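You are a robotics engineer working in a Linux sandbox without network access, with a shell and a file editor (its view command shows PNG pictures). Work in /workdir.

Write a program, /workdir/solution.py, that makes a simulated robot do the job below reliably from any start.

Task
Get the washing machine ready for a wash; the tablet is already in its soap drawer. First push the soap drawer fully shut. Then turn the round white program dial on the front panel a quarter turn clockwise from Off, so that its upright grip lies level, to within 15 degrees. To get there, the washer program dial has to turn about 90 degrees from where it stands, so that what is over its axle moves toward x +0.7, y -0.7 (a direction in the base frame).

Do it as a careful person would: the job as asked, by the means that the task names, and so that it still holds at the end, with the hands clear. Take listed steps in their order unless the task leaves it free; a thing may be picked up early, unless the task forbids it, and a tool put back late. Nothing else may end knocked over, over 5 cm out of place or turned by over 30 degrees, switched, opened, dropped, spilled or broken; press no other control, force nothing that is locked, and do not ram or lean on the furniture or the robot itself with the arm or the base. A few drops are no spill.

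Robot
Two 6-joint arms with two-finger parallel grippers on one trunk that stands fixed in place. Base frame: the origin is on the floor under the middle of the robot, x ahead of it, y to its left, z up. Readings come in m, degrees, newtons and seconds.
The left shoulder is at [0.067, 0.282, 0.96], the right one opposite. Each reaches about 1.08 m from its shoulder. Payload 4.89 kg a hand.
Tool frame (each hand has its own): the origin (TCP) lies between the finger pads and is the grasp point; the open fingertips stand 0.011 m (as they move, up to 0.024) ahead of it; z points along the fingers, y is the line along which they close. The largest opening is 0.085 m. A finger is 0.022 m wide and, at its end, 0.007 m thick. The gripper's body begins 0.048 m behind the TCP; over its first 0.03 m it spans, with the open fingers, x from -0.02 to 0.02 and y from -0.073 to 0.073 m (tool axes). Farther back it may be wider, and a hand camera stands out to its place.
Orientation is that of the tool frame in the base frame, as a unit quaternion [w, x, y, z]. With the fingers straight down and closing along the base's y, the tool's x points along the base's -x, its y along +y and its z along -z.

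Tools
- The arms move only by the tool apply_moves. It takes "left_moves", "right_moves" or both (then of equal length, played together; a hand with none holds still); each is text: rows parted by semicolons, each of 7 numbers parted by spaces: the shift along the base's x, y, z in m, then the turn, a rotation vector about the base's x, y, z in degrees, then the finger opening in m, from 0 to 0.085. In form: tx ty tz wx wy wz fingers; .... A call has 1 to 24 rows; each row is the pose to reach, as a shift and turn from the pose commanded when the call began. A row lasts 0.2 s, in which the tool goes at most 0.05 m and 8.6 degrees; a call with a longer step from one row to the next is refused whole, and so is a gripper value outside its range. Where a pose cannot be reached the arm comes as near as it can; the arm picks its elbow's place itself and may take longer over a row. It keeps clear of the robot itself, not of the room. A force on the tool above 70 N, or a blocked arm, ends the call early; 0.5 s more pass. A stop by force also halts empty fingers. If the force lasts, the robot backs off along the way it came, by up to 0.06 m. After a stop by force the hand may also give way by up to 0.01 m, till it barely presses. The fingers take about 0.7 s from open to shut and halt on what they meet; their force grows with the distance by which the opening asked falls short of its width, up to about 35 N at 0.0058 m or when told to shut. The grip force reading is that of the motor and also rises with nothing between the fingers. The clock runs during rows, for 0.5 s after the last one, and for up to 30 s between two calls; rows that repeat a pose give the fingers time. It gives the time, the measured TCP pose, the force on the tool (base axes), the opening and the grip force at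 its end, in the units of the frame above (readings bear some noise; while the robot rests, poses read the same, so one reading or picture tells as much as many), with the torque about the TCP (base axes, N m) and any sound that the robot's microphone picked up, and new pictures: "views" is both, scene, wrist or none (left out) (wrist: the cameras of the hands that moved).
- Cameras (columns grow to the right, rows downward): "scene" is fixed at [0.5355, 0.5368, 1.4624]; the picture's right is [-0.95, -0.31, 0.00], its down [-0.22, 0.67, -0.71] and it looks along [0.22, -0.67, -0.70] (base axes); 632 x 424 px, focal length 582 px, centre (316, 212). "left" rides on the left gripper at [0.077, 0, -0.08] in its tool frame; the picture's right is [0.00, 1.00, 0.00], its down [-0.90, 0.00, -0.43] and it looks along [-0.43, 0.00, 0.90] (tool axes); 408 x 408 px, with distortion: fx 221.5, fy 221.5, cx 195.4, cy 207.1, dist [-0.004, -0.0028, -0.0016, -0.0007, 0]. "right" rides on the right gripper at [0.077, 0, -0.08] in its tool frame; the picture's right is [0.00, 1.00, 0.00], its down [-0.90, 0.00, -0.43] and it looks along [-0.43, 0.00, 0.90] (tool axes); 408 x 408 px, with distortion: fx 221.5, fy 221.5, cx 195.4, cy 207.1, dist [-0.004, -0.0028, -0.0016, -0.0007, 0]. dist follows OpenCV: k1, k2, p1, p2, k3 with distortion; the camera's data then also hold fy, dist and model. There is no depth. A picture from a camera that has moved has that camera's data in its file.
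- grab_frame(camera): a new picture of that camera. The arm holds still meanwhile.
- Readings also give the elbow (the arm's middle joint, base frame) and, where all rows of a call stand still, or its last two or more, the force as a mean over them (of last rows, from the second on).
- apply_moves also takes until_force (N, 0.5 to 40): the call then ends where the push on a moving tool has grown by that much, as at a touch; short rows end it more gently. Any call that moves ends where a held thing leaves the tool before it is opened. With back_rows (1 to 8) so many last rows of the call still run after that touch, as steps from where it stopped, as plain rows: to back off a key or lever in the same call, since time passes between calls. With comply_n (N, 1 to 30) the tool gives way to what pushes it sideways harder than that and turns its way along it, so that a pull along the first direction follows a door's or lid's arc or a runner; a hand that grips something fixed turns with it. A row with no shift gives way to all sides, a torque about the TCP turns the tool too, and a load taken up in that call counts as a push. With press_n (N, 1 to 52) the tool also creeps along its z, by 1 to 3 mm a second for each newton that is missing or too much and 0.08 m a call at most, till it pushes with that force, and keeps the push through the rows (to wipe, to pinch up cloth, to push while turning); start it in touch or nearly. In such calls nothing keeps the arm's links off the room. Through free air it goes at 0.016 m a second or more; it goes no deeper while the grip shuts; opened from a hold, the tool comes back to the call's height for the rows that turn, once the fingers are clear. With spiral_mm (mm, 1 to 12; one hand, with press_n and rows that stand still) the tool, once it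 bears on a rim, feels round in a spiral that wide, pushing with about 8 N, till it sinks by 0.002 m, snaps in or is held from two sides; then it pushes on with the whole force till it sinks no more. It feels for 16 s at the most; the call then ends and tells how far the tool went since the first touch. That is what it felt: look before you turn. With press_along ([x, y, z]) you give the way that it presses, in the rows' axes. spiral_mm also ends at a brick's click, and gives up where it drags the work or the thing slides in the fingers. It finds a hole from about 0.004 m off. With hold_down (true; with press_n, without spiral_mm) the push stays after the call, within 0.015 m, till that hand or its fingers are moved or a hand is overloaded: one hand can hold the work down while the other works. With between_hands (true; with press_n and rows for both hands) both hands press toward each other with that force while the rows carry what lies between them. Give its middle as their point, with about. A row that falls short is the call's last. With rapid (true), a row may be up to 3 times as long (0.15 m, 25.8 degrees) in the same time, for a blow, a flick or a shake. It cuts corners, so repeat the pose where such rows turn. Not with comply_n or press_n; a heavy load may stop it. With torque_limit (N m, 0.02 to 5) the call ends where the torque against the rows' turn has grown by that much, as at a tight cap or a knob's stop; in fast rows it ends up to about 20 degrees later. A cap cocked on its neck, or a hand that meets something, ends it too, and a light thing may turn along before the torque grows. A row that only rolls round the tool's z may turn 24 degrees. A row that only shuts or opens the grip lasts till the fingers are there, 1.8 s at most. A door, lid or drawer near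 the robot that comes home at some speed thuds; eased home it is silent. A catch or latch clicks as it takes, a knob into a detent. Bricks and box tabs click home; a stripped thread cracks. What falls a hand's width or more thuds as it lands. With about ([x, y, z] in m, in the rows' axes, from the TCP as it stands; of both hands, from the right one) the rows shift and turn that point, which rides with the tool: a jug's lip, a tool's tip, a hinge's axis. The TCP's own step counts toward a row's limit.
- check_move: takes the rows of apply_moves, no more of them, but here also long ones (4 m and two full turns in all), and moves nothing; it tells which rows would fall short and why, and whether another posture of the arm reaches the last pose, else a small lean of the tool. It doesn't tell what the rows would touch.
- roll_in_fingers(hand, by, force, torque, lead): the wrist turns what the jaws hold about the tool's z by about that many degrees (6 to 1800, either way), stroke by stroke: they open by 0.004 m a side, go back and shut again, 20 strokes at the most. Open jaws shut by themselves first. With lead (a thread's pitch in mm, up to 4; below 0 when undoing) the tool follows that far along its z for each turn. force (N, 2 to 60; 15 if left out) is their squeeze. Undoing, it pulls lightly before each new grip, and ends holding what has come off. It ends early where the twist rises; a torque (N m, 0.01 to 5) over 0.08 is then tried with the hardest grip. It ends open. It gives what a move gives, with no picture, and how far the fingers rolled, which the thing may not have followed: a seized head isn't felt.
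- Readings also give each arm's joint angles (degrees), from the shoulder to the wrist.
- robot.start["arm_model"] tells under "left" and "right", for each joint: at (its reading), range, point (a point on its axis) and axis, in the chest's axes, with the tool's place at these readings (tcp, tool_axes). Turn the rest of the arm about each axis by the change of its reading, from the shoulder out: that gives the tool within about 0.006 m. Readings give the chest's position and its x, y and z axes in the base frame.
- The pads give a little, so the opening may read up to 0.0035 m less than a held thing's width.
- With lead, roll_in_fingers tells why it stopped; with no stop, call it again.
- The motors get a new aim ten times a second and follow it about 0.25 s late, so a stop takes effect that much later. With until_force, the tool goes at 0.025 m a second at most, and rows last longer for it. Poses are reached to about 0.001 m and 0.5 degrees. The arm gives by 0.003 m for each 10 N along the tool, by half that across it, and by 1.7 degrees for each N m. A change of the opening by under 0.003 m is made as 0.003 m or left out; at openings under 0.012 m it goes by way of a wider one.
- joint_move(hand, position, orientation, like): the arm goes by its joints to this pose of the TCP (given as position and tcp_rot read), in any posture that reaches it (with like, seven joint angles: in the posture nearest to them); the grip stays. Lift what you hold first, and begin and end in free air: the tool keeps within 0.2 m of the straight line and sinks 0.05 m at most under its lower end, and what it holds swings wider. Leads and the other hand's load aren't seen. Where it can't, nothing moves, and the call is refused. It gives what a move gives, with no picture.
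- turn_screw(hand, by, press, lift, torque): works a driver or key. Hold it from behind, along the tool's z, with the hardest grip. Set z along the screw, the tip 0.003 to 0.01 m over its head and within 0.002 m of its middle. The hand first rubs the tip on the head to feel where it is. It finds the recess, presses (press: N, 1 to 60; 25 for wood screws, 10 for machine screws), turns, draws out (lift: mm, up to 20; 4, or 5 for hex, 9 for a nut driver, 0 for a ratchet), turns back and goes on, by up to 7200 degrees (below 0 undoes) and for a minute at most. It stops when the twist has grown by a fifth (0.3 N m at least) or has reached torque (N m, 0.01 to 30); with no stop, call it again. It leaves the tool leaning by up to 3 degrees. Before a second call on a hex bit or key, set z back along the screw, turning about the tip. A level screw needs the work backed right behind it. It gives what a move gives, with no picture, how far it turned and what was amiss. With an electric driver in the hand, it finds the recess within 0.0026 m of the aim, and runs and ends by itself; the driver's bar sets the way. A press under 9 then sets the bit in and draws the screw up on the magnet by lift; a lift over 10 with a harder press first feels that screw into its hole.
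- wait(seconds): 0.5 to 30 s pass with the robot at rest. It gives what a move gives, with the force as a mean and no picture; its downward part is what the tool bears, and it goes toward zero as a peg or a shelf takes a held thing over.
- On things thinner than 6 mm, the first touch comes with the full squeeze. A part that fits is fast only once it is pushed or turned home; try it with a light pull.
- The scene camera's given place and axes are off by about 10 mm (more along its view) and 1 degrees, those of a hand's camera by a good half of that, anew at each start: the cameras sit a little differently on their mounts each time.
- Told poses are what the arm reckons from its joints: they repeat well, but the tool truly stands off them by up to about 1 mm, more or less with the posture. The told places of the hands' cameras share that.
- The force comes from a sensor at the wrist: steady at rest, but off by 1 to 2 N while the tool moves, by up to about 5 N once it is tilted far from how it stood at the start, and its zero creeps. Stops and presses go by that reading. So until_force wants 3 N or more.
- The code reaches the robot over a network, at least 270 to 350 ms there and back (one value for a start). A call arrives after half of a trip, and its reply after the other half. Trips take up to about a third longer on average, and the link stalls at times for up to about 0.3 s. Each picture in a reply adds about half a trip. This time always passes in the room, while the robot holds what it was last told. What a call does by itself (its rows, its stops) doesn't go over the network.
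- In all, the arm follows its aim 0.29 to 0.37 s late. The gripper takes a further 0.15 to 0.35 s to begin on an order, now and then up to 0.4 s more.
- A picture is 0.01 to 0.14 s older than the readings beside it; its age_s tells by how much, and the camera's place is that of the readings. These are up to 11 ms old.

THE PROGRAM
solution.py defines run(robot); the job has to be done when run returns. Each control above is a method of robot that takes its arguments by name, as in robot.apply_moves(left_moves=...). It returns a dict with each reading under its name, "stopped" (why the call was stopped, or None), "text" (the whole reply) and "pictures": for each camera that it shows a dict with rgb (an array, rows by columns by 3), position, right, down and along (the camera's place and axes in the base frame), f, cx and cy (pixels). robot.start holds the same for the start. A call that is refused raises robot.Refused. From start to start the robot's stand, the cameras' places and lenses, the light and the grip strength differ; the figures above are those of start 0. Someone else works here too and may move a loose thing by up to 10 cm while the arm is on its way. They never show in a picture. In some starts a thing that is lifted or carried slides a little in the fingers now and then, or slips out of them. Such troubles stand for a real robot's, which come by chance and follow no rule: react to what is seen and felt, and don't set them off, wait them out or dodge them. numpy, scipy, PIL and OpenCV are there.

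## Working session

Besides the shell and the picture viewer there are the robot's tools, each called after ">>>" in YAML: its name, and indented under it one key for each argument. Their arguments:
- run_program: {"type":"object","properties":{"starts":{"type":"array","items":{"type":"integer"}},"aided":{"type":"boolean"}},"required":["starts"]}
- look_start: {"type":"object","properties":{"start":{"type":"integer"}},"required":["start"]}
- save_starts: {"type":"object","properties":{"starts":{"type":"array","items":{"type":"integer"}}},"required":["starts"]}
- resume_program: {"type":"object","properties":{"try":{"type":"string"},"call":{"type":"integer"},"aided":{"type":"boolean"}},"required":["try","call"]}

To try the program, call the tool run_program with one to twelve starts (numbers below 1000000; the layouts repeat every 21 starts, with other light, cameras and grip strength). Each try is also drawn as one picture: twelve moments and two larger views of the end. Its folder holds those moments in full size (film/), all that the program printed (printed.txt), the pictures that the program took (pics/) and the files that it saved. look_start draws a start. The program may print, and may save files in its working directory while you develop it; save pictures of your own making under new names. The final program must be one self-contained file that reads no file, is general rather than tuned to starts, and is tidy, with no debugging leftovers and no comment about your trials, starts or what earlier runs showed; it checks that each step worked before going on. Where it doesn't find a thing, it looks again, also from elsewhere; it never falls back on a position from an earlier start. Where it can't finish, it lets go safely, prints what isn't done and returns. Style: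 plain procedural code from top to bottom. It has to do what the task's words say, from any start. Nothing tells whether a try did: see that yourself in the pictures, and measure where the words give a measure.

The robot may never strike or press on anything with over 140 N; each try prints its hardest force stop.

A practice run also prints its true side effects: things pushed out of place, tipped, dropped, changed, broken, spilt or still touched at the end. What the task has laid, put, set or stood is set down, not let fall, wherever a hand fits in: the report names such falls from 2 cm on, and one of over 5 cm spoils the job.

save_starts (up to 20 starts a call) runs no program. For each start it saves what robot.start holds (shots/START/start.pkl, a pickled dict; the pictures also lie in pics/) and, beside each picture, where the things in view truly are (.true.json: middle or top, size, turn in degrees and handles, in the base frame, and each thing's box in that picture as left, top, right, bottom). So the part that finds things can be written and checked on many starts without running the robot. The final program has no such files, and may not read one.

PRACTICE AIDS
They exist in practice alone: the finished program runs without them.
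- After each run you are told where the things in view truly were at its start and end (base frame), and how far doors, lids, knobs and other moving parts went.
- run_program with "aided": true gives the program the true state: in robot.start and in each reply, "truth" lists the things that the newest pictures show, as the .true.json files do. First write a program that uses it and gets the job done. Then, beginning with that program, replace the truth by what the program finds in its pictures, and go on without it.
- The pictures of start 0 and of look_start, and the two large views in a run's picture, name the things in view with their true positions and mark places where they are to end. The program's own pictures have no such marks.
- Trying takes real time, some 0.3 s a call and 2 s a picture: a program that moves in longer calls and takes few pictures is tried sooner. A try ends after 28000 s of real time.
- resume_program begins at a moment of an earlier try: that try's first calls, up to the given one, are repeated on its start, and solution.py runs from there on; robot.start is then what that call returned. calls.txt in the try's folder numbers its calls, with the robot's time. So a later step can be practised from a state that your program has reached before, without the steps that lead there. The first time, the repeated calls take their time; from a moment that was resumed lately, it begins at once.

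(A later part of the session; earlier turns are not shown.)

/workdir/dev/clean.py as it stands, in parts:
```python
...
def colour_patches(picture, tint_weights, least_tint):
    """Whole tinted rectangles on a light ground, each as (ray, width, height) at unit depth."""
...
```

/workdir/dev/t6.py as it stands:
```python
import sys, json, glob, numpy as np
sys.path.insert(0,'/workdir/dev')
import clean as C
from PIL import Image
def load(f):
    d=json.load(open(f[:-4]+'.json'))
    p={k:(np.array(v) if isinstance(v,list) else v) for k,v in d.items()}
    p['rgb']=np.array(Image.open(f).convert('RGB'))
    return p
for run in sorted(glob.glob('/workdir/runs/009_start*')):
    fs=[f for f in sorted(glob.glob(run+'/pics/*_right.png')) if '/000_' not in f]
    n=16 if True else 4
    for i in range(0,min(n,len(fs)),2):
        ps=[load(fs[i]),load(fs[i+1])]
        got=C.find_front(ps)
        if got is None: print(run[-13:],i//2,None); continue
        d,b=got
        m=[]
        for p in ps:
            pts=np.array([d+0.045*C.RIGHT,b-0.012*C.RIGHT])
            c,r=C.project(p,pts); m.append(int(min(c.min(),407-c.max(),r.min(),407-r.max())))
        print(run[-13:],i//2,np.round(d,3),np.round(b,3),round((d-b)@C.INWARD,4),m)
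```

>>> run_program:
  starts: [3,4,5]
  aided: true

```text
start 3: the program ran to its end; ended at 163 s after 58 calls; force stops 0; side effects: none; picture: runs/009_start3/film.png
truly, at the start (base frame, m): soap drawer middle [0.626, 0.125, 0.812], slid to 0.1 (shut 0.0, open 0.17); washer program dial middle [0.769, 0.023, 0.82], turned to 0.0 degrees (shut 0.0, open 300.0); single door key middle [0.505, 0.416, 0.911], turned -75.0 degrees; yellow lighter trigger middle [0.501, 0.488, 0.916], slid to -0.0 (shut 0.0, open 0.004); yellow lighter middle [0.518, 0.518, 0.916], turned -107.0 degrees; house key bunch middle [0.801, 0.149, 0.906], turned -104.0 degrees; laundry tablet middle [0.668, 0.167, 0.797], turned -45.0 degrees; teal cleaning cloth middle [0.618, 0.604, 0.927], its own corners [[0.67, 0.622, 0.913], [0.617, 0.484, 0.935], [0.551, 0.486, 0.913], [0.554, 0.714, 0.913]], 39% lying open; washer power button middle [0.863, -0.065, 0.792], slid to -0.0 (shut 0.0, open 0.003); washer start button middle [0.923, -0.125, 0.792], slid to -0.0 (shut 0.0, open 0.003); takeaway tub middle [0.923, 0.456, 0.977], turned 35.0 degrees; bicycle key bunch middle [0.919, 0.023, 0.906], turned -170.0 degrees; takeaway tub lid middle [0.923, 0.456, 0.951], turned 35.0 degrees; takeaway tub middle [0.923, 0.456, 0.925], turned 35.0 degrees; shed key bunch middle [0.976, 0.204, 0.926], turned -129.0 degrees
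truly, at the end (base frame, m): soap drawer middle [0.697, 0.196, 0.812], slid to -0.0 (shut 0.0, open 0.17); washer program dial middle [0.769, 0.023, 0.82], turned to 90.0 degrees (shut 0.0, open 300.0); washer power button middle [0.863, -0.065, 0.792], slid to -0.0 (shut 0.0, open 0.003); single door key middle [0.505, 0.416, 0.911], turned -75.0 degrees; washer start button middle [0.923, -0.125, 0.792], slid to -0.0 (shut 0.0, open 0.003); yellow lighter trigger middle [0.501, 0.488, 0.916], slid to -0.0 (shut 0.0, open 0.004); yellow lighter middle [0.518, 0.518, 0.916], turned -107.0 degrees; bicycle key bunch middle [0.919, 0.023, 0.906], turned -170.0 degrees; house key bunch middle [0.801, 0.149, 0.906], turned -104.0 degrees; laundry tablet middle [0.738, 0.238, 0.797], turned -45.0 degrees; teal cleaning cloth middle [0.618, 0.604, 0.927], its own corners [[0.67, 0.622, 0.913], [0.617, 0.484, 0.935], [0.551, 0.486, 0.913], [0.554, 0.714, 0.913]], 39% lying open; washing machine door middle [0.743, 0.026, 0.513], turned to 0.0 degrees (shut 0.0, open 115.0); takeaway tub middle [0.923, 0.456, 0.977], turned 35.0 degrees; takeaway tub lid middle [0.923, 0.456, 0.951], turned 35.0 degrees; takeaway tub middle [0.923, 0.456, 0.925], turned 35.0 degrees; shed key bunch middle [0.976, 0.204, 0.926], turned -129.0 degrees
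truly, parts that move: soap drawer slides from 0 (shut) to 170 (open) mm: 100 at the start, -0 to 100 on the way, -0 at the end; washer program dial turns from 0 (shut) to 300 (open) degrees: 0 at the start, 0 to 90 on the way, 90 at the end; yellow lighter trigger slides from 0 (shut) to 4 (open) mm: -0 at the start, -0 to -0 on the way, -0 at the end; washer power button slides from 0 (shut) to 3 (open) mm: -0 at the start, -0 to -0 on the way, -0 at the end; washer start button slides from 0 (shut) to 3 (open) mm: -0 at the start, -0 to -0 on the way, -0 at the end; brown hall door turns from 0 (shut) to 92 (open) degrees: 0 at the start, 0 to 0 on the way, 0 at the end; washing machine door turns from 0 (shut) to 115 (open) degrees: 0 at the start, 0 to 0 on the way, 0 at the end
.84 ]), array([0.637, 0.043, 0.859]), np.float64(0.0966))
front 4 (array([ 0.904, -0.079,  0.839]), array([0.638, 0.047, 0.859]), np.float64(0.099))
10 30.6 stopped in row 18 (right hand): the force on the tool changed by as much as was asked; the commanded pose now lies on the row's line, as far along as the tool got click [ 2.  -2.5  4.8]
front 5 (array([ 0.903, -0.082,  0.841]), array([0.707, 0.115, 0.86 ]), np.float64(-0.0001))
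front 6 (array([ 0.905, -0.081,  0.839]), array([0.709, 0.118, 0.859]), np.float64(-0.0014))
front 7 (array([ 0.899, -0.083,  0.842]), array([0.707, 0.115, 0.86 ]), np.float64(-0.0045))
19 54.8 stopped in row 8 (right hand): the force on the tool changed by as much as was asked; the commanded pose now lies on the row's line, as far along as the tool got None [ 1.1 -2.8  5.5]
front 8 (array([ 0.902, -0.082,  0.841]), array([0.708, 0.116, 0.86 ]), np.float64(-0.0027))
dial 1 (array([0.7681, 0.0178, 0.8221]), np.float32(1.1))
dial 2 (array([0.7696, 0.0164, 0.821 ]), np.float32(-1.3))
dial 3 (array([0.7678, 0.0181, 0.8227]), np.float32(0.3))
dial 4 (array([0.7682, 0.0178, 0.8137]), np.float32(-0.3))
dial 5 (array([0.7688, 0.0171, 0.8216]), np.float32(-0.0))
dial 6 (array([0.7626, 0.0233, 0.823 ]), np.float32(0.1))
dial 7 (array([0.7621, 0.0238, 0.8224]), np.float32(-0.6))
dial 8 (array([0.7679, 0.018 , 0.8246]), np.float32(-0.3))
dial 9 (array([0.7697, 0.0162, 0.8162]), np.float32(-0.3))
dial 10 (array([0.7687, 0.0173, 0.8145]), np.float32(-0.6))
dial 11 (array([0.7684, 0.0175, 0.8229]), np.float32(-0.6))
dial 12 (array([0.7633, 0.0227, 0.8235]), np.float32(1.0))
36 105.2 stopped in row 15 (right hand): the force on the tool changed by as much as was asked; the commanded pose now lies on the row's line, as far along as the tool got None [ 2.  -1.6  5. ]
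dial 13 (array([0.7682, 0.0178, 0.8132]), np.float32(50.5))
dial 14 (array([0.7688, 0.0171, 0.8218]), np.float32(50.1))
dial 15 (array([0.7649, 0.021 , 0.8247]), np.float32(50.6))
dial 16 (array([0.7683, 0.0176, 0.813 ]), np.float32(49.9))
dial 17 (array([0.7687, 0.0172, 0.8218]), np.float32(50.5))
dial 18 (array([0.7626, 0.0233, 0.8234]), np.float32(50.6))
49 146.0 stopped in row 14 (right hand): the force on the tool changed by as much as was asked; the commanded pose now lies on the row's line, as far along as the tool got None [ 1.9 -2.5  5.4]
dial 19 (array([0.768 , 0.0179, 0.8135]), np.float32(91.0))
Done: the soap drawer is shut and the dial's grip is 91 degrees from upright.

start 4: the program ran to its end; ended at 162 s after 58 calls; force stops 0; side effects: none; picture: runs/009_start4/film.png
truly, at the start (base frame, m): soap drawer middle [0.732, 0.16, 0.812], slid to 0.1 (shut 0.0, open 0.17); washer program dial middle [0.876, 0.058, 0.82], turned to 0.0 degrees (shut 0.0, open 300.0); single door key middle [0.611, 0.452, 0.911], turned -75.0 degrees; yellow lighter trigger middle [0.607, 0.524, 0.916], slid to -0.0 (shut 0.0, open 0.004); yellow lighter middle [0.624, 0.553, 0.916], turned -107.0 degrees; teal cleaning cloth middle [0.724, 0.64, 0.927], its own corners [[0.776, 0.657, 0.913], [0.723, 0.519, 0.935], [0.657, 0.521, 0.913], [0.66, 0.75, 0.913]], 39% lying open; laundry tablet middle [0.774, 0.202, 0.797], turned -45.0 degrees; house key bunch middle [0.907, 0.184, 0.906], turned -104.0 degrees; right kitchen drawer middle [0.604, 0.684, 0.775], slid to 0.0 (shut 0.0, open 0.38); washer power button middle [0.969, -0.03, 0.792], slid to -0.0 (shut 0.0, open 0.003); washer start button middle [1.029, -0.09, 0.792], slid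 to -0.0 (shut 0.0, open 0.003); bicycle key bunch middle [1.025, 0.058, 0.906], turned -170.0 degrees
truly, at the end (base frame, m): soap drawer middle [0.803, 0.231, 0.812], slid to -0.0 (shut 0.0, open 0.17); washer program dial middle [0.876, 0.058, 0.82], turned to 90.4 degrees (shut 0.0, open 300.0); single door key middle [0.611, 0.452, 0.911], turned -75.0 degrees; yellow lighter trigger middle [0.607, 0.524, 0.916], slid to -0.0 (shut 0.0, open 0.004); yellow lighter middle [0.624, 0.553, 0.916], turned -107.0 degrees; washer power button middle [0.969, -0.03, 0.792], slid to -0.0 (shut 0.0, open 0.003); washer start button middle [1.029, -0.09, 0.792], slid to -0.0 (shut 0.0, open 0.003); teal cleaning cloth middle [0.724, 0.64, 0.927], its own corners [[0.776, 0.657, 0.913], [0.723, 0.519, 0.935], [0.657, 0.521, 0.913], [0.66, 0.75, 0.913]], 39% lying open; bicycle key bunch middle [1.025, 0.058, 0.906], turned -170.0 degrees; laundry tablet middle [0.844, 0.273, 0.797], turned -45.0 degrees; house key bunch middle [0.907, 0.184, 0.906], turned -104.0 degrees; washing machine door middle [0.849, 0.061, 0.513], turned to 0.0 degrees (shut 0.0, open 115.0); right kitchen drawer middle [0.604, 0.684, 0.775], slid to 0.0 (shut 0.0, open 0.38); takeaway tub middle [1.029, 0.491, 0.977], turned 35.0 degrees
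truly, parts that move: soap drawer slides from 0 (shut) to 170 (open) mm: 100 at the start, -0 to 100 on the way, -0 at the end; washer program dial turns from 0 (shut) to 300 (open) degrees: 0 at the start, 0 to 90.4 on the way, 90.4 at the end; yellow lighter trigger slides from 0 (shut) to 4 (open) mm: -0 at the start, -0 to -0 on the way, -0 at the end; right kitchen drawer slides from 0 (shut) to 380 (open) mm: 0 at the start, 0 to 0 on the way, 0 at the end; washer power button slides from 0 (shut) to 3 (open) mm: -0 at the start, -0 to -0 on the way, -0 at the end; washer start button slides from 0 (shut) to 3 (open) mm: -0 at the start, -0 to -0 on the way, -0 at the end; brown hall door turns from 0 (shut) to 92 (open) degrees: 0 at the start, 0 to 0 on the way, 0 at the end; washing machine door turns from 0 (shut) to 115 (open) degrees: 0 at the start, 0 to 0 on the way, 0 at the end
0.838]), array([0.745, 0.081, 0.856]), np.float64(0.0959))
front 4 (array([ 1.011, -0.043,  0.838]), array([0.746, 0.085, 0.857]), np.float64(0.0964))
10 30.3 stopped in row 17 (right hand): the force on the tool changed by as much as was asked; the commanded pose now lies on the row's line, as far along as the tool got click [-1.7 -3.3  1.6]
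front 5 (array([ 1.007, -0.046,  0.841]), array([0.815, 0.154, 0.858]), np.float64(-0.0051))
front 6 (array([ 1.016, -0.042,  0.836]), array([0.816, 0.156, 0.857]), np.float64(0.0012))
front 7 (array([ 1.004, -0.047,  0.841]), array([0.815, 0.154, 0.859]), np.float64(-0.0082))
19 54.3 stopped in row 8 (right hand): the force on the tool changed by as much as was asked; the commanded pose now lies on the row's line, as far along as the tool got None [-2.4 -4.   0.9]
front 8 (array([ 1.009, -0.045,  0.84 ]), array([0.815, 0.154, 0.858]), np.float64(-0.0035))
dial 1 (array([0.8744, 0.0568, 0.821 ]), np.float32(0.7))
dial 2 (array([0.8758, 0.0554, 0.8196]), np.float32(-0.8))
dial 3 (array([0.8742, 0.057 , 0.8222]), np.float32(-0.9))
dial 4 (array([0.8762, 0.055 , 0.8149]), np.float32(0.1))
dial 5 (array([0.8754, 0.0558, 0.8217]), np.float32(-0.2))
dial 6 (array([0.8701, 0.0611, 0.8206]), np.float32(0.3))
dial 7 (array([0.8697, 0.0615, 0.8201]), np.float32(0.1))
dial 8 (array([0.8743, 0.0569, 0.8234]), np.float32(-0.2))
dial 9 (array([0.8772, 0.054 , 0.8175]), np.float32(-0.1))
dial 10 (array([0.8767, 0.0545, 0.8158]), np.float32(-0.1))
dial 11 (array([0.8748, 0.0564, 0.8218]), np.float32(-0.9))
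dial 12 (array([0.8706, 0.0606, 0.8209]), np.float32(0.1))
36 104.4 stopped in row 13 (right hand): the force on the tool changed by as much as was asked; the commanded pose now lies on the row's line, as far along as the tool got None [-1.9 -1.8  0.6]
dial 13 (array([0.8763, 0.0549, 0.8146]), np.float32(50.1))
dial 14 (array([0.8752, 0.056 , 0.8218]), np.float32(49.9))
dial 15 (array([0.8714, 0.0598, 0.822 ]), np.float32(49.9))
dial 16 (array([0.8761, 0.0551, 0.8148]), np.float32(50.8))
dial 17 (array([0.8753, 0.0559, 0.8219]), np.float32(50.1))
dial 18 (array([0.8704, 0.0608, 0.8202]), np.float32(49.9))
49 145.0 stopped in row 13 (right hand): the force on the tool changed by as much as was asked; the commanded pose now lies on the row's line, as far along as the tool got None [-1.5 -1.7  0.8]
dial 19 (array([0.8762, 0.0551, 0.815 ]), np.float32(91.5))
Done: the soap drawer is shut and the dial's grip is 92 degrees from upright.

start 5: the program ran to its end; ended at 159 s after 58 calls; force stops 0; side effects: none; picture: runs/009_start5/film.png
truly, at the start (base frame, m): soap drawer middle [0.697, 0.125, 0.812], slid to 0.1 (shut 0.0, open 0.17); washer program dial middle [0.84, 0.023, 0.82], turned to 0.0 degrees (shut 0.0, open 300.0); single door key middle [0.575, 0.417, 0.911], turned -75.0 degrees; yellow lighter trigger middle [0.572, 0.489, 0.916], slid to -0.0 (shut 0.0, open 0.004); yellow lighter middle [0.588, 0.518, 0.916], turned -107.0 degrees; teal cleaning cloth middle [0.688, 0.604, 0.927], its own corners [[0.74, 0.622, 0.913], [0.687, 0.484, 0.935], [0.622, 0.486, 0.913], [0.625, 0.715, 0.913]], 39% lying open; laundry tablet middle [0.738, 0.167, 0.797], turned -45.0 degrees; house key bunch middle [0.872, 0.149, 0.906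], turned -104.0 degrees; takeaway tub middle [0.993, 0.456, 0.925], turned 35.0 degrees; washer power button middle [0.933, -0.065, 0.792], slid to -0.0 (shut 0.0, open 0.003); washer start button middle [0.993, -0.125, 0.792], slid to -0.0 (shut 0.0, open 0.003); brown hall door middle [0.688, -0.639, 1.159], turned to 0.0 degrees (shut 0.0, open 92.0); bicycle key bunch middle [0.99, 0.023, 0.906], turned -170.0 degrees; hardback housekeeping book middle [1.036, 0.216, 0.91], turned 35.0 degrees
truly, at the end (base frame, m): soap drawer middle [0.767, 0.196, 0.812], slid to -0.0 (shut 0.0, open 0.17); washer program dial middle [0.84, 0.023, 0.82], turned to 89.9 degrees (shut 0.0, open 300.0); single door key middle [0.575, 0.417, 0.911], turned -75.0 degrees; yellow lighter trigger middle [0.572, 0.489, 0.916], slid to -0.0 (shut 0.0, open 0.004); yellow lighter middle [0.588, 0.518, 0.916], turned -107.0 degrees; washer power button middle [0.933, -0.065, 0.792], slid to -0.0 (shut 0.0, open 0.003); washer start button middle [0.993, -0.125, 0.792], slid to -0.0 (shut 0.0, open 0.003); teal cleaning cloth middle [0.688, 0.604, 0.927], its own corners [[0.74, 0.622, 0.913], [0.687, 0.484, 0.935], [0.622, 0.486, 0.913], [0.625, 0.715, 0.913]], 39% lying open; bicycle key bunch middle [0.99, 0.023, 0.906], turned -170.0 degrees; laundry tablet middle [0.809, 0.238, 0.797], turned -45.0 degrees; house key bunch middle [0.872, 0.149, 0.906], turned -104.0 degrees; washing machine door middle [0.814, 0.026, 0.513], turned to 0.0 degrees (shut 0.0, open 115.0); takeaway tub middle [0.993, 0.456, 0.977], turned 35.0 degrees; takeaway tub middle [0.993, 0.456, 0.925], turned 35.0 degrees; hardback housekeeping book middle [1.036, 0.216, 0.91], turned 35.0 degrees
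truly, parts that move: soap drawer slides from 0 (shut) to 170 (open) mm: 100 at the start, -0 to 100 on the way, -0 at the end; washer program dial turns from 0 (shut) to 300 (open) degrees: 0 at the start, 0 to 89.9 on the way, 89.9 at the end; yellow lighter trigger slides from 0 (shut) to 4 (open) mm: -0 at the start, -0 to -0 on the way, -0 at the end; washer power button slides from 0 (shut) to 3 (open) mm: -0 at the start, -0 to -0 on the way, -0 at the end; washer start button slides from 0 (shut) to 3 (open) mm: -0 at the start, -0 to -0 on the way, -0 at the end; brown hall door turns from 0 (shut) to 92 (open) degrees: 0 at the start, 0 to 0 on the way, 0 at the end; right kitchen drawer slides from 0 (shut) to 380 (open) mm: 0 at the start, 0 to 0 on the way, 0 at the end; washing machine tap turns from 0 (shut) to 90 (open) degrees: 90 at the start, 90 to 90 on the way, 90 at the end
834]), array([0.716, 0.046, 0.851]), np.float64(0.09))
front 4 (array([ 0.98 , -0.078,  0.833]), array([0.716, 0.055, 0.85 ]), np.float64(0.0926))
10 29.2 stopped in row 17 (right hand): the force on the tool changed by as much as was asked; the commanded pose now lies on the row's line, as far along as the tool got click [-5.  -2.1 -1. ]
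front 5 (array([ 0.974, -0.08 ,  0.839]), array([0.785, 0.122, 0.857]), np.float64(-0.0093))
front 6 (array([ 0.976, -0.08 ,  0.837]), array([0.785, 0.12 , 0.854]), np.float64(-0.0068))
front 7 (array([ 0.974, -0.081,  0.84 ]), array([0.786, 0.123, 0.858]), np.float64(-0.0111))
19 52.4 stopped in row 7 (right hand): the force on the tool changed by as much as was asked; the commanded pose now lies on the row's line, as far along as the tool got None [-4.3 -2.1 -0.9]
front 8 (array([ 0.975, -0.08 ,  0.839]), array([0.786, 0.123, 0.856]), np.float64(-0.0095))
dial 1 (array([0.8432, 0.0235, 0.8216]), np.float32(-0.2))
dial 2 (array([0.844 , 0.0227, 0.8218]), np.float32(-0.8))
dial 3 (array([0.8427, 0.024 , 0.823 ]), np.float32(0.5))
dial 4 (array([0.8474, 0.0194, 0.8171]), np.float32(-0.2))
dial 5 (array([0.8433, 0.0235, 0.8256]), np.float32(-0.8))
dial 6 (array([0.8369, 0.0298, 0.82  ]), np.float32(-0.1))
dial 7 (array([0.8371, 0.0297, 0.8195]), np.float32(0.1))
dial 8 (array([0.8415, 0.0252, 0.8256]), np.float32(-0.3))
dial 9 (array([0.8471, 0.0197, 0.8203]), np.float32(-0.1))
dial 10 (array([0.8477, 0.019 , 0.8188]), np.float32(-0.4))
dial 11 (array([0.842 , 0.0247, 0.8258]), np.float32(-0.3))
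dial 12 (array([0.837 , 0.0297, 0.8212]), np.float32(-0.4))
36 101.5 stopped in row 13 (right hand): the force on the tool changed by as much as was asked; the commanded pose now lies on the row's line, as far along as the tool got None [-4.8 -0.4 -1.1]
dial 13 (array([0.847 , 0.0197, 0.8171]), np.float32(50.1))
dial 14 (array([0.8429, 0.0238, 0.8262]), np.float32(50.7))
dial 15 (array([0.8379, 0.0288, 0.824 ]), np.float32(50.7))
dial 16 (array([0.847 , 0.0197, 0.8172]), np.float32(50.2))
dial 17 (array([0.8428, 0.0239, 0.8259]), np.float32(50.2))
dial 18 (array([0.8371, 0.0296, 0.8204]), np.float32(50.2))
49 141.9 stopped in row 12 (right hand): the force on the tool changed by as much as was asked; the commanded pose now lies on the row's line, as far along as the tool got None [-4.6 -0.3 -1.2]
dial 19 (array([0.8466, 0.0201, 0.8177]), np.float32(90.8))
Done: the soap drawer is shut and the dial's grip is 91 degrees from upright.
```

```bash
cd /workdir && sed -i "s#00\[78\]_start#009_start#; s#'008_' in run#True#" dev/t6.py && python3 dev/t6.py
```

```text
ns/009_start3 0 [ 0.904 -0.082  0.84 ] [0.637 0.045 0.859] 0.0992 [118, 49]
ns/009_start3 1 [ 0.905 -0.081  0.84 ] [0.637 0.045 0.859] 0.1004 [42, 95]
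ns/009_start3 2 [ 0.901 -0.084  0.84 ] [0.637 0.043 0.859] 0.0966 [86, 109]
ns/009_start3 3 [ 0.904 -0.079  0.839] [0.638 0.047 0.859] 0.099 [46, 106]
ns/009_start3 4 [ 0.903 -0.082  0.841] [0.707 0.115 0.86 ] -0.0001 [44, 83]
ns/009_start3 5 [ 0.905 -0.081  0.839] [0.709 0.118 0.859] -0.0014 [61, 95]
ns/009_start3 6 [ 0.899 -0.083  0.842] [0.707 0.115 0.86 ] -0.0045 [46, 85]
ns/009_start3 7 [ 0.902 -0.082  0.841] [0.708 0.116 0.86 ] -0.0027 [48, 86]
ns/009_start4 0 [ 1.009 -0.045  0.84 ] [0.745 0.083 0.857] 0.0962 [111, 55]
ns/009_start4 1 None
ns/009_start4 2 [ 1.009 -0.047  0.838] [0.745 0.081 0.856] 0.0959 [120, 118]
ns/009_start4 3 [ 1.011 -0.043  0.838] [0.746 0.085 0.857] 0.0964 [42, 95]
ns/009_start4 4 [ 1.007 -0.046  0.841] [0.815 0.154 0.858] -0.0051 [45, 84]
ns/009_start4 5 [ 1.016 -0.042  0.836] [0.816 0.156 0.857] 0.0012 [62, 95]
ns/009_start4 6 [ 1.004 -0.047  0.841] [0.815 0.154 0.859] -0.0082 [45, 86]
ns/009_start4 7 [ 1.009 -0.045  0.84 ] [0.815 0.154 0.858] -0.0035 [48, 87]
ns/009_start5 0 [ 0.978 -0.081  0.835] [0.717 0.053 0.852] 0.0901 [105, 42]
ns/009_start5 1 [ 0.976 -0.081  0.838] [0.716 0.052 0.855] 0.0899 [34, 103]
ns/009_start5 2 [ 0.975 -0.086  0.834] [0.716 0.046 0.851] 0.09 [119, 106]
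ns/009_start5 3 [ 0.98  -0.078  0.833] [0.716 0.055 0.85 ] 0.0926 [31, 90]
ns/009_start5 4 [ 0.974 -0.08   0.839] [0.785 0.122 0.857] -0.0093 [47, 84]
ns/009_start5 5 [ 0.976 -0.08   0.837] [0.785 0.12  0.854] -0.0068 [62, 97]
ns/009_start5 6 [ 0.974 -0.081  0.84 ] [0.786 0.123 0.858] -0.0111 [48, 85]
ns/009_start5 7 [ 0.975 -0.08   0.839] [0.786 0.123 0.856] -0.0095 [48, 86]
```

```bash
cd /workdir && cat > dev/t7.py <<'EOF'
import sys, json, glob, numpy as np
sys.path.insert(0,'/workdir/dev')
import clean as C
from PIL import Image
def load(f):
    d=json.load(open(f[:-4]+'.json'))
    p={k:(np.array(v) if isinstance(v,list) else v) for k,v in d.items()}
    p['rgb']=np.array(Image.open(f).convert('RGB'))
    return p
fs=[f for f in sorted(glob.glob('runs/009_start4/pics/*_right.png')) if '/000_' not in f]
W=Image.new('RGB',(1632,816))
for k,f in enumerate(fs[2:4]):
    p=load(f)
    print(f)
    print(' disp',[(np.round(a,3),round(b,3),round(c,3)) for a,b,c in C.colour_patches(p,(-0.5,1,-0.5),0.07)])
    print(' badge',[(np.round(a,3),round(b,3),round(c,3)) for a,b,c in C.colour_patches(p,(-1,0,1),0.25)])
    W.paste(Image.open(f).rotate(180).resize((816,816),Image.BICUBIC),(816*k,0))
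W.save('dev/none4.png')
EOF
python3 dev/t7.py; head -4 runs/009_start4/printed.txt
```

```text
runs/009_start4/pics/003_right.png
 disp [(array([ 0.098,  1.316, -0.011]), np.float64(0.077), np.float64(0.092)), (array([ 1.114,  0.3  , -0.256]), np.float64(0.183), np.float64(0.083)), (array([ 0.397,  1.018, -0.627]), np.float64(0.013), np.float64(0.15)), (array([ 0.398,  1.016, -0.923]), np.float64(0.015), np.float64(0.149))]
 badge [(array([ 0.552,  0.862, -0.027]), np.float64(0.032), np.float64(0.036))]
runs/009_start4/pics/005_right.png
 disp [(array([ 0.922,  0.492, -0.229]), np.float64(0.162), np.float64(0.072)), (array([ 0.516,  0.899, -0.239]), np.float64(0.036), np.float64(0.025))]
 badge [(array([ 0.256,  1.159, -0.038]), np.float64(0.169), np.float64(0.042)), (array([ 0.48 ,  0.935, -0.029]), np.float64(0.023), np.float64(0.032)), (array([ 0.515,  0.899, -0.239]), np.float64(0.04), np.float64(0.03))]
front 1 (array([ 1.009, -0.045,  0.84 ]), array([0.745, 0.083, 0.857]), np.float64(0.0962))
front 2 None
front 3 (array([ 1.009, -0.047,  0.838]), array([0.745, 0.081, 0.856]), np.float64(0.0959))
front 4 (array([ 1.011, -0.043,  0.838]), array([0.746, 0.085, 0.857]), np.float64(0.0964))
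```

View /workdir/dev/none4.png

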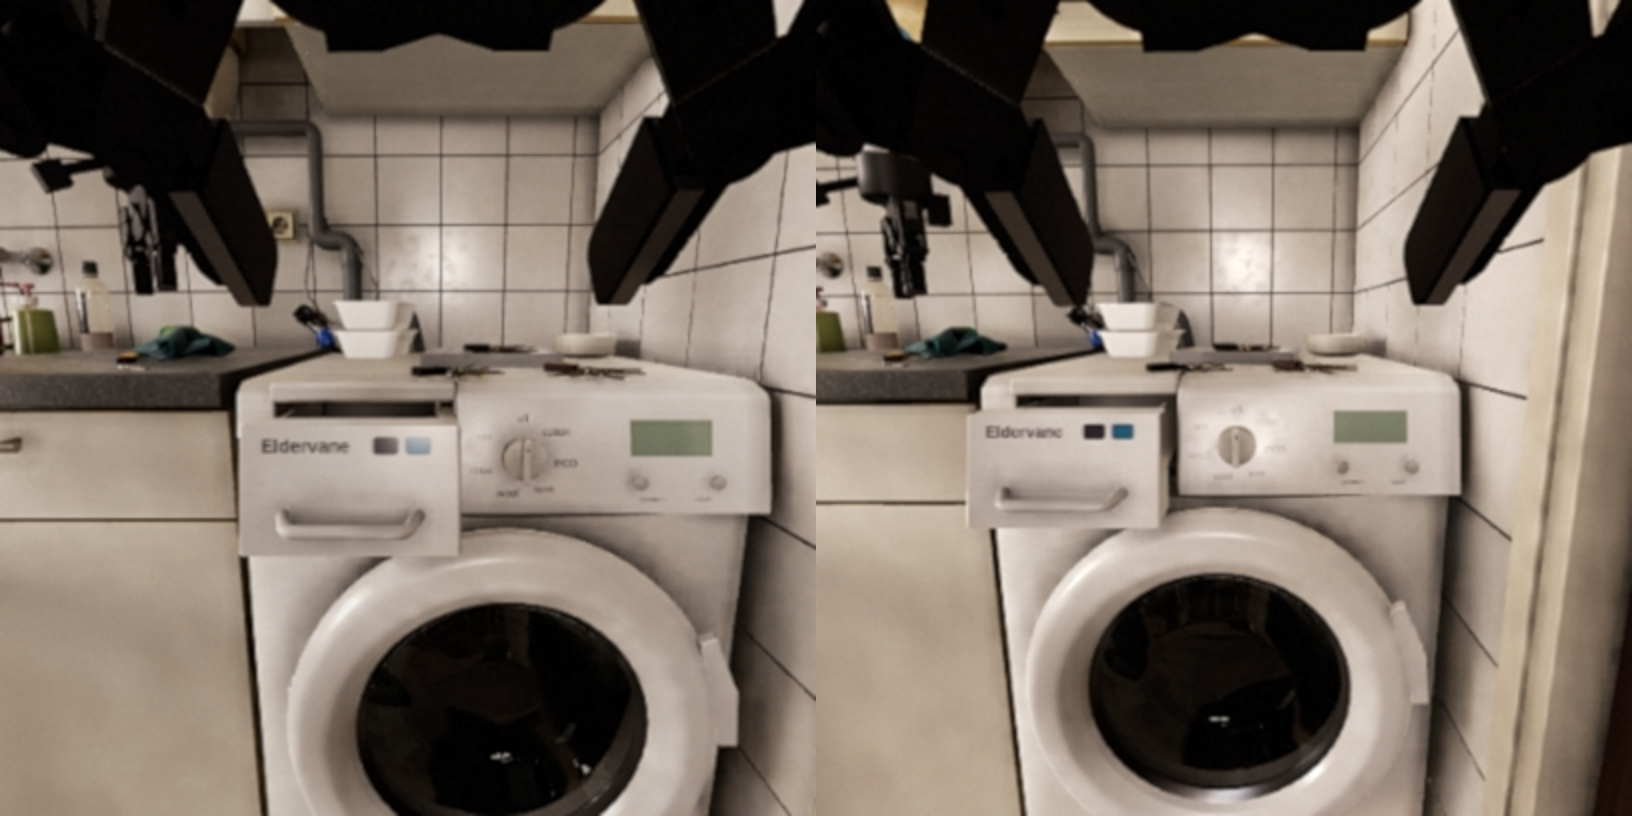

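```bash
cd /workdir && cp dev/clean.py solution.py && python3 -m py_compile solution.py && (python3 -m pyflakes solution.py 2>/dev/null; grep -nE "open\(|pickle|truth|import " solution.py; wc -l solution.py; awk '{ if (length($0)>105) print FILENAME": "FNR": "length($0) }' solution.py)
```

```text
7:import cv2
8:import numpy as np
9:from scipy.ndimage import gaussian_filter1d
10:from scipy.optimize import least_squares
11:from scipy.spatial.transform import Rotation
431 solution.py
```

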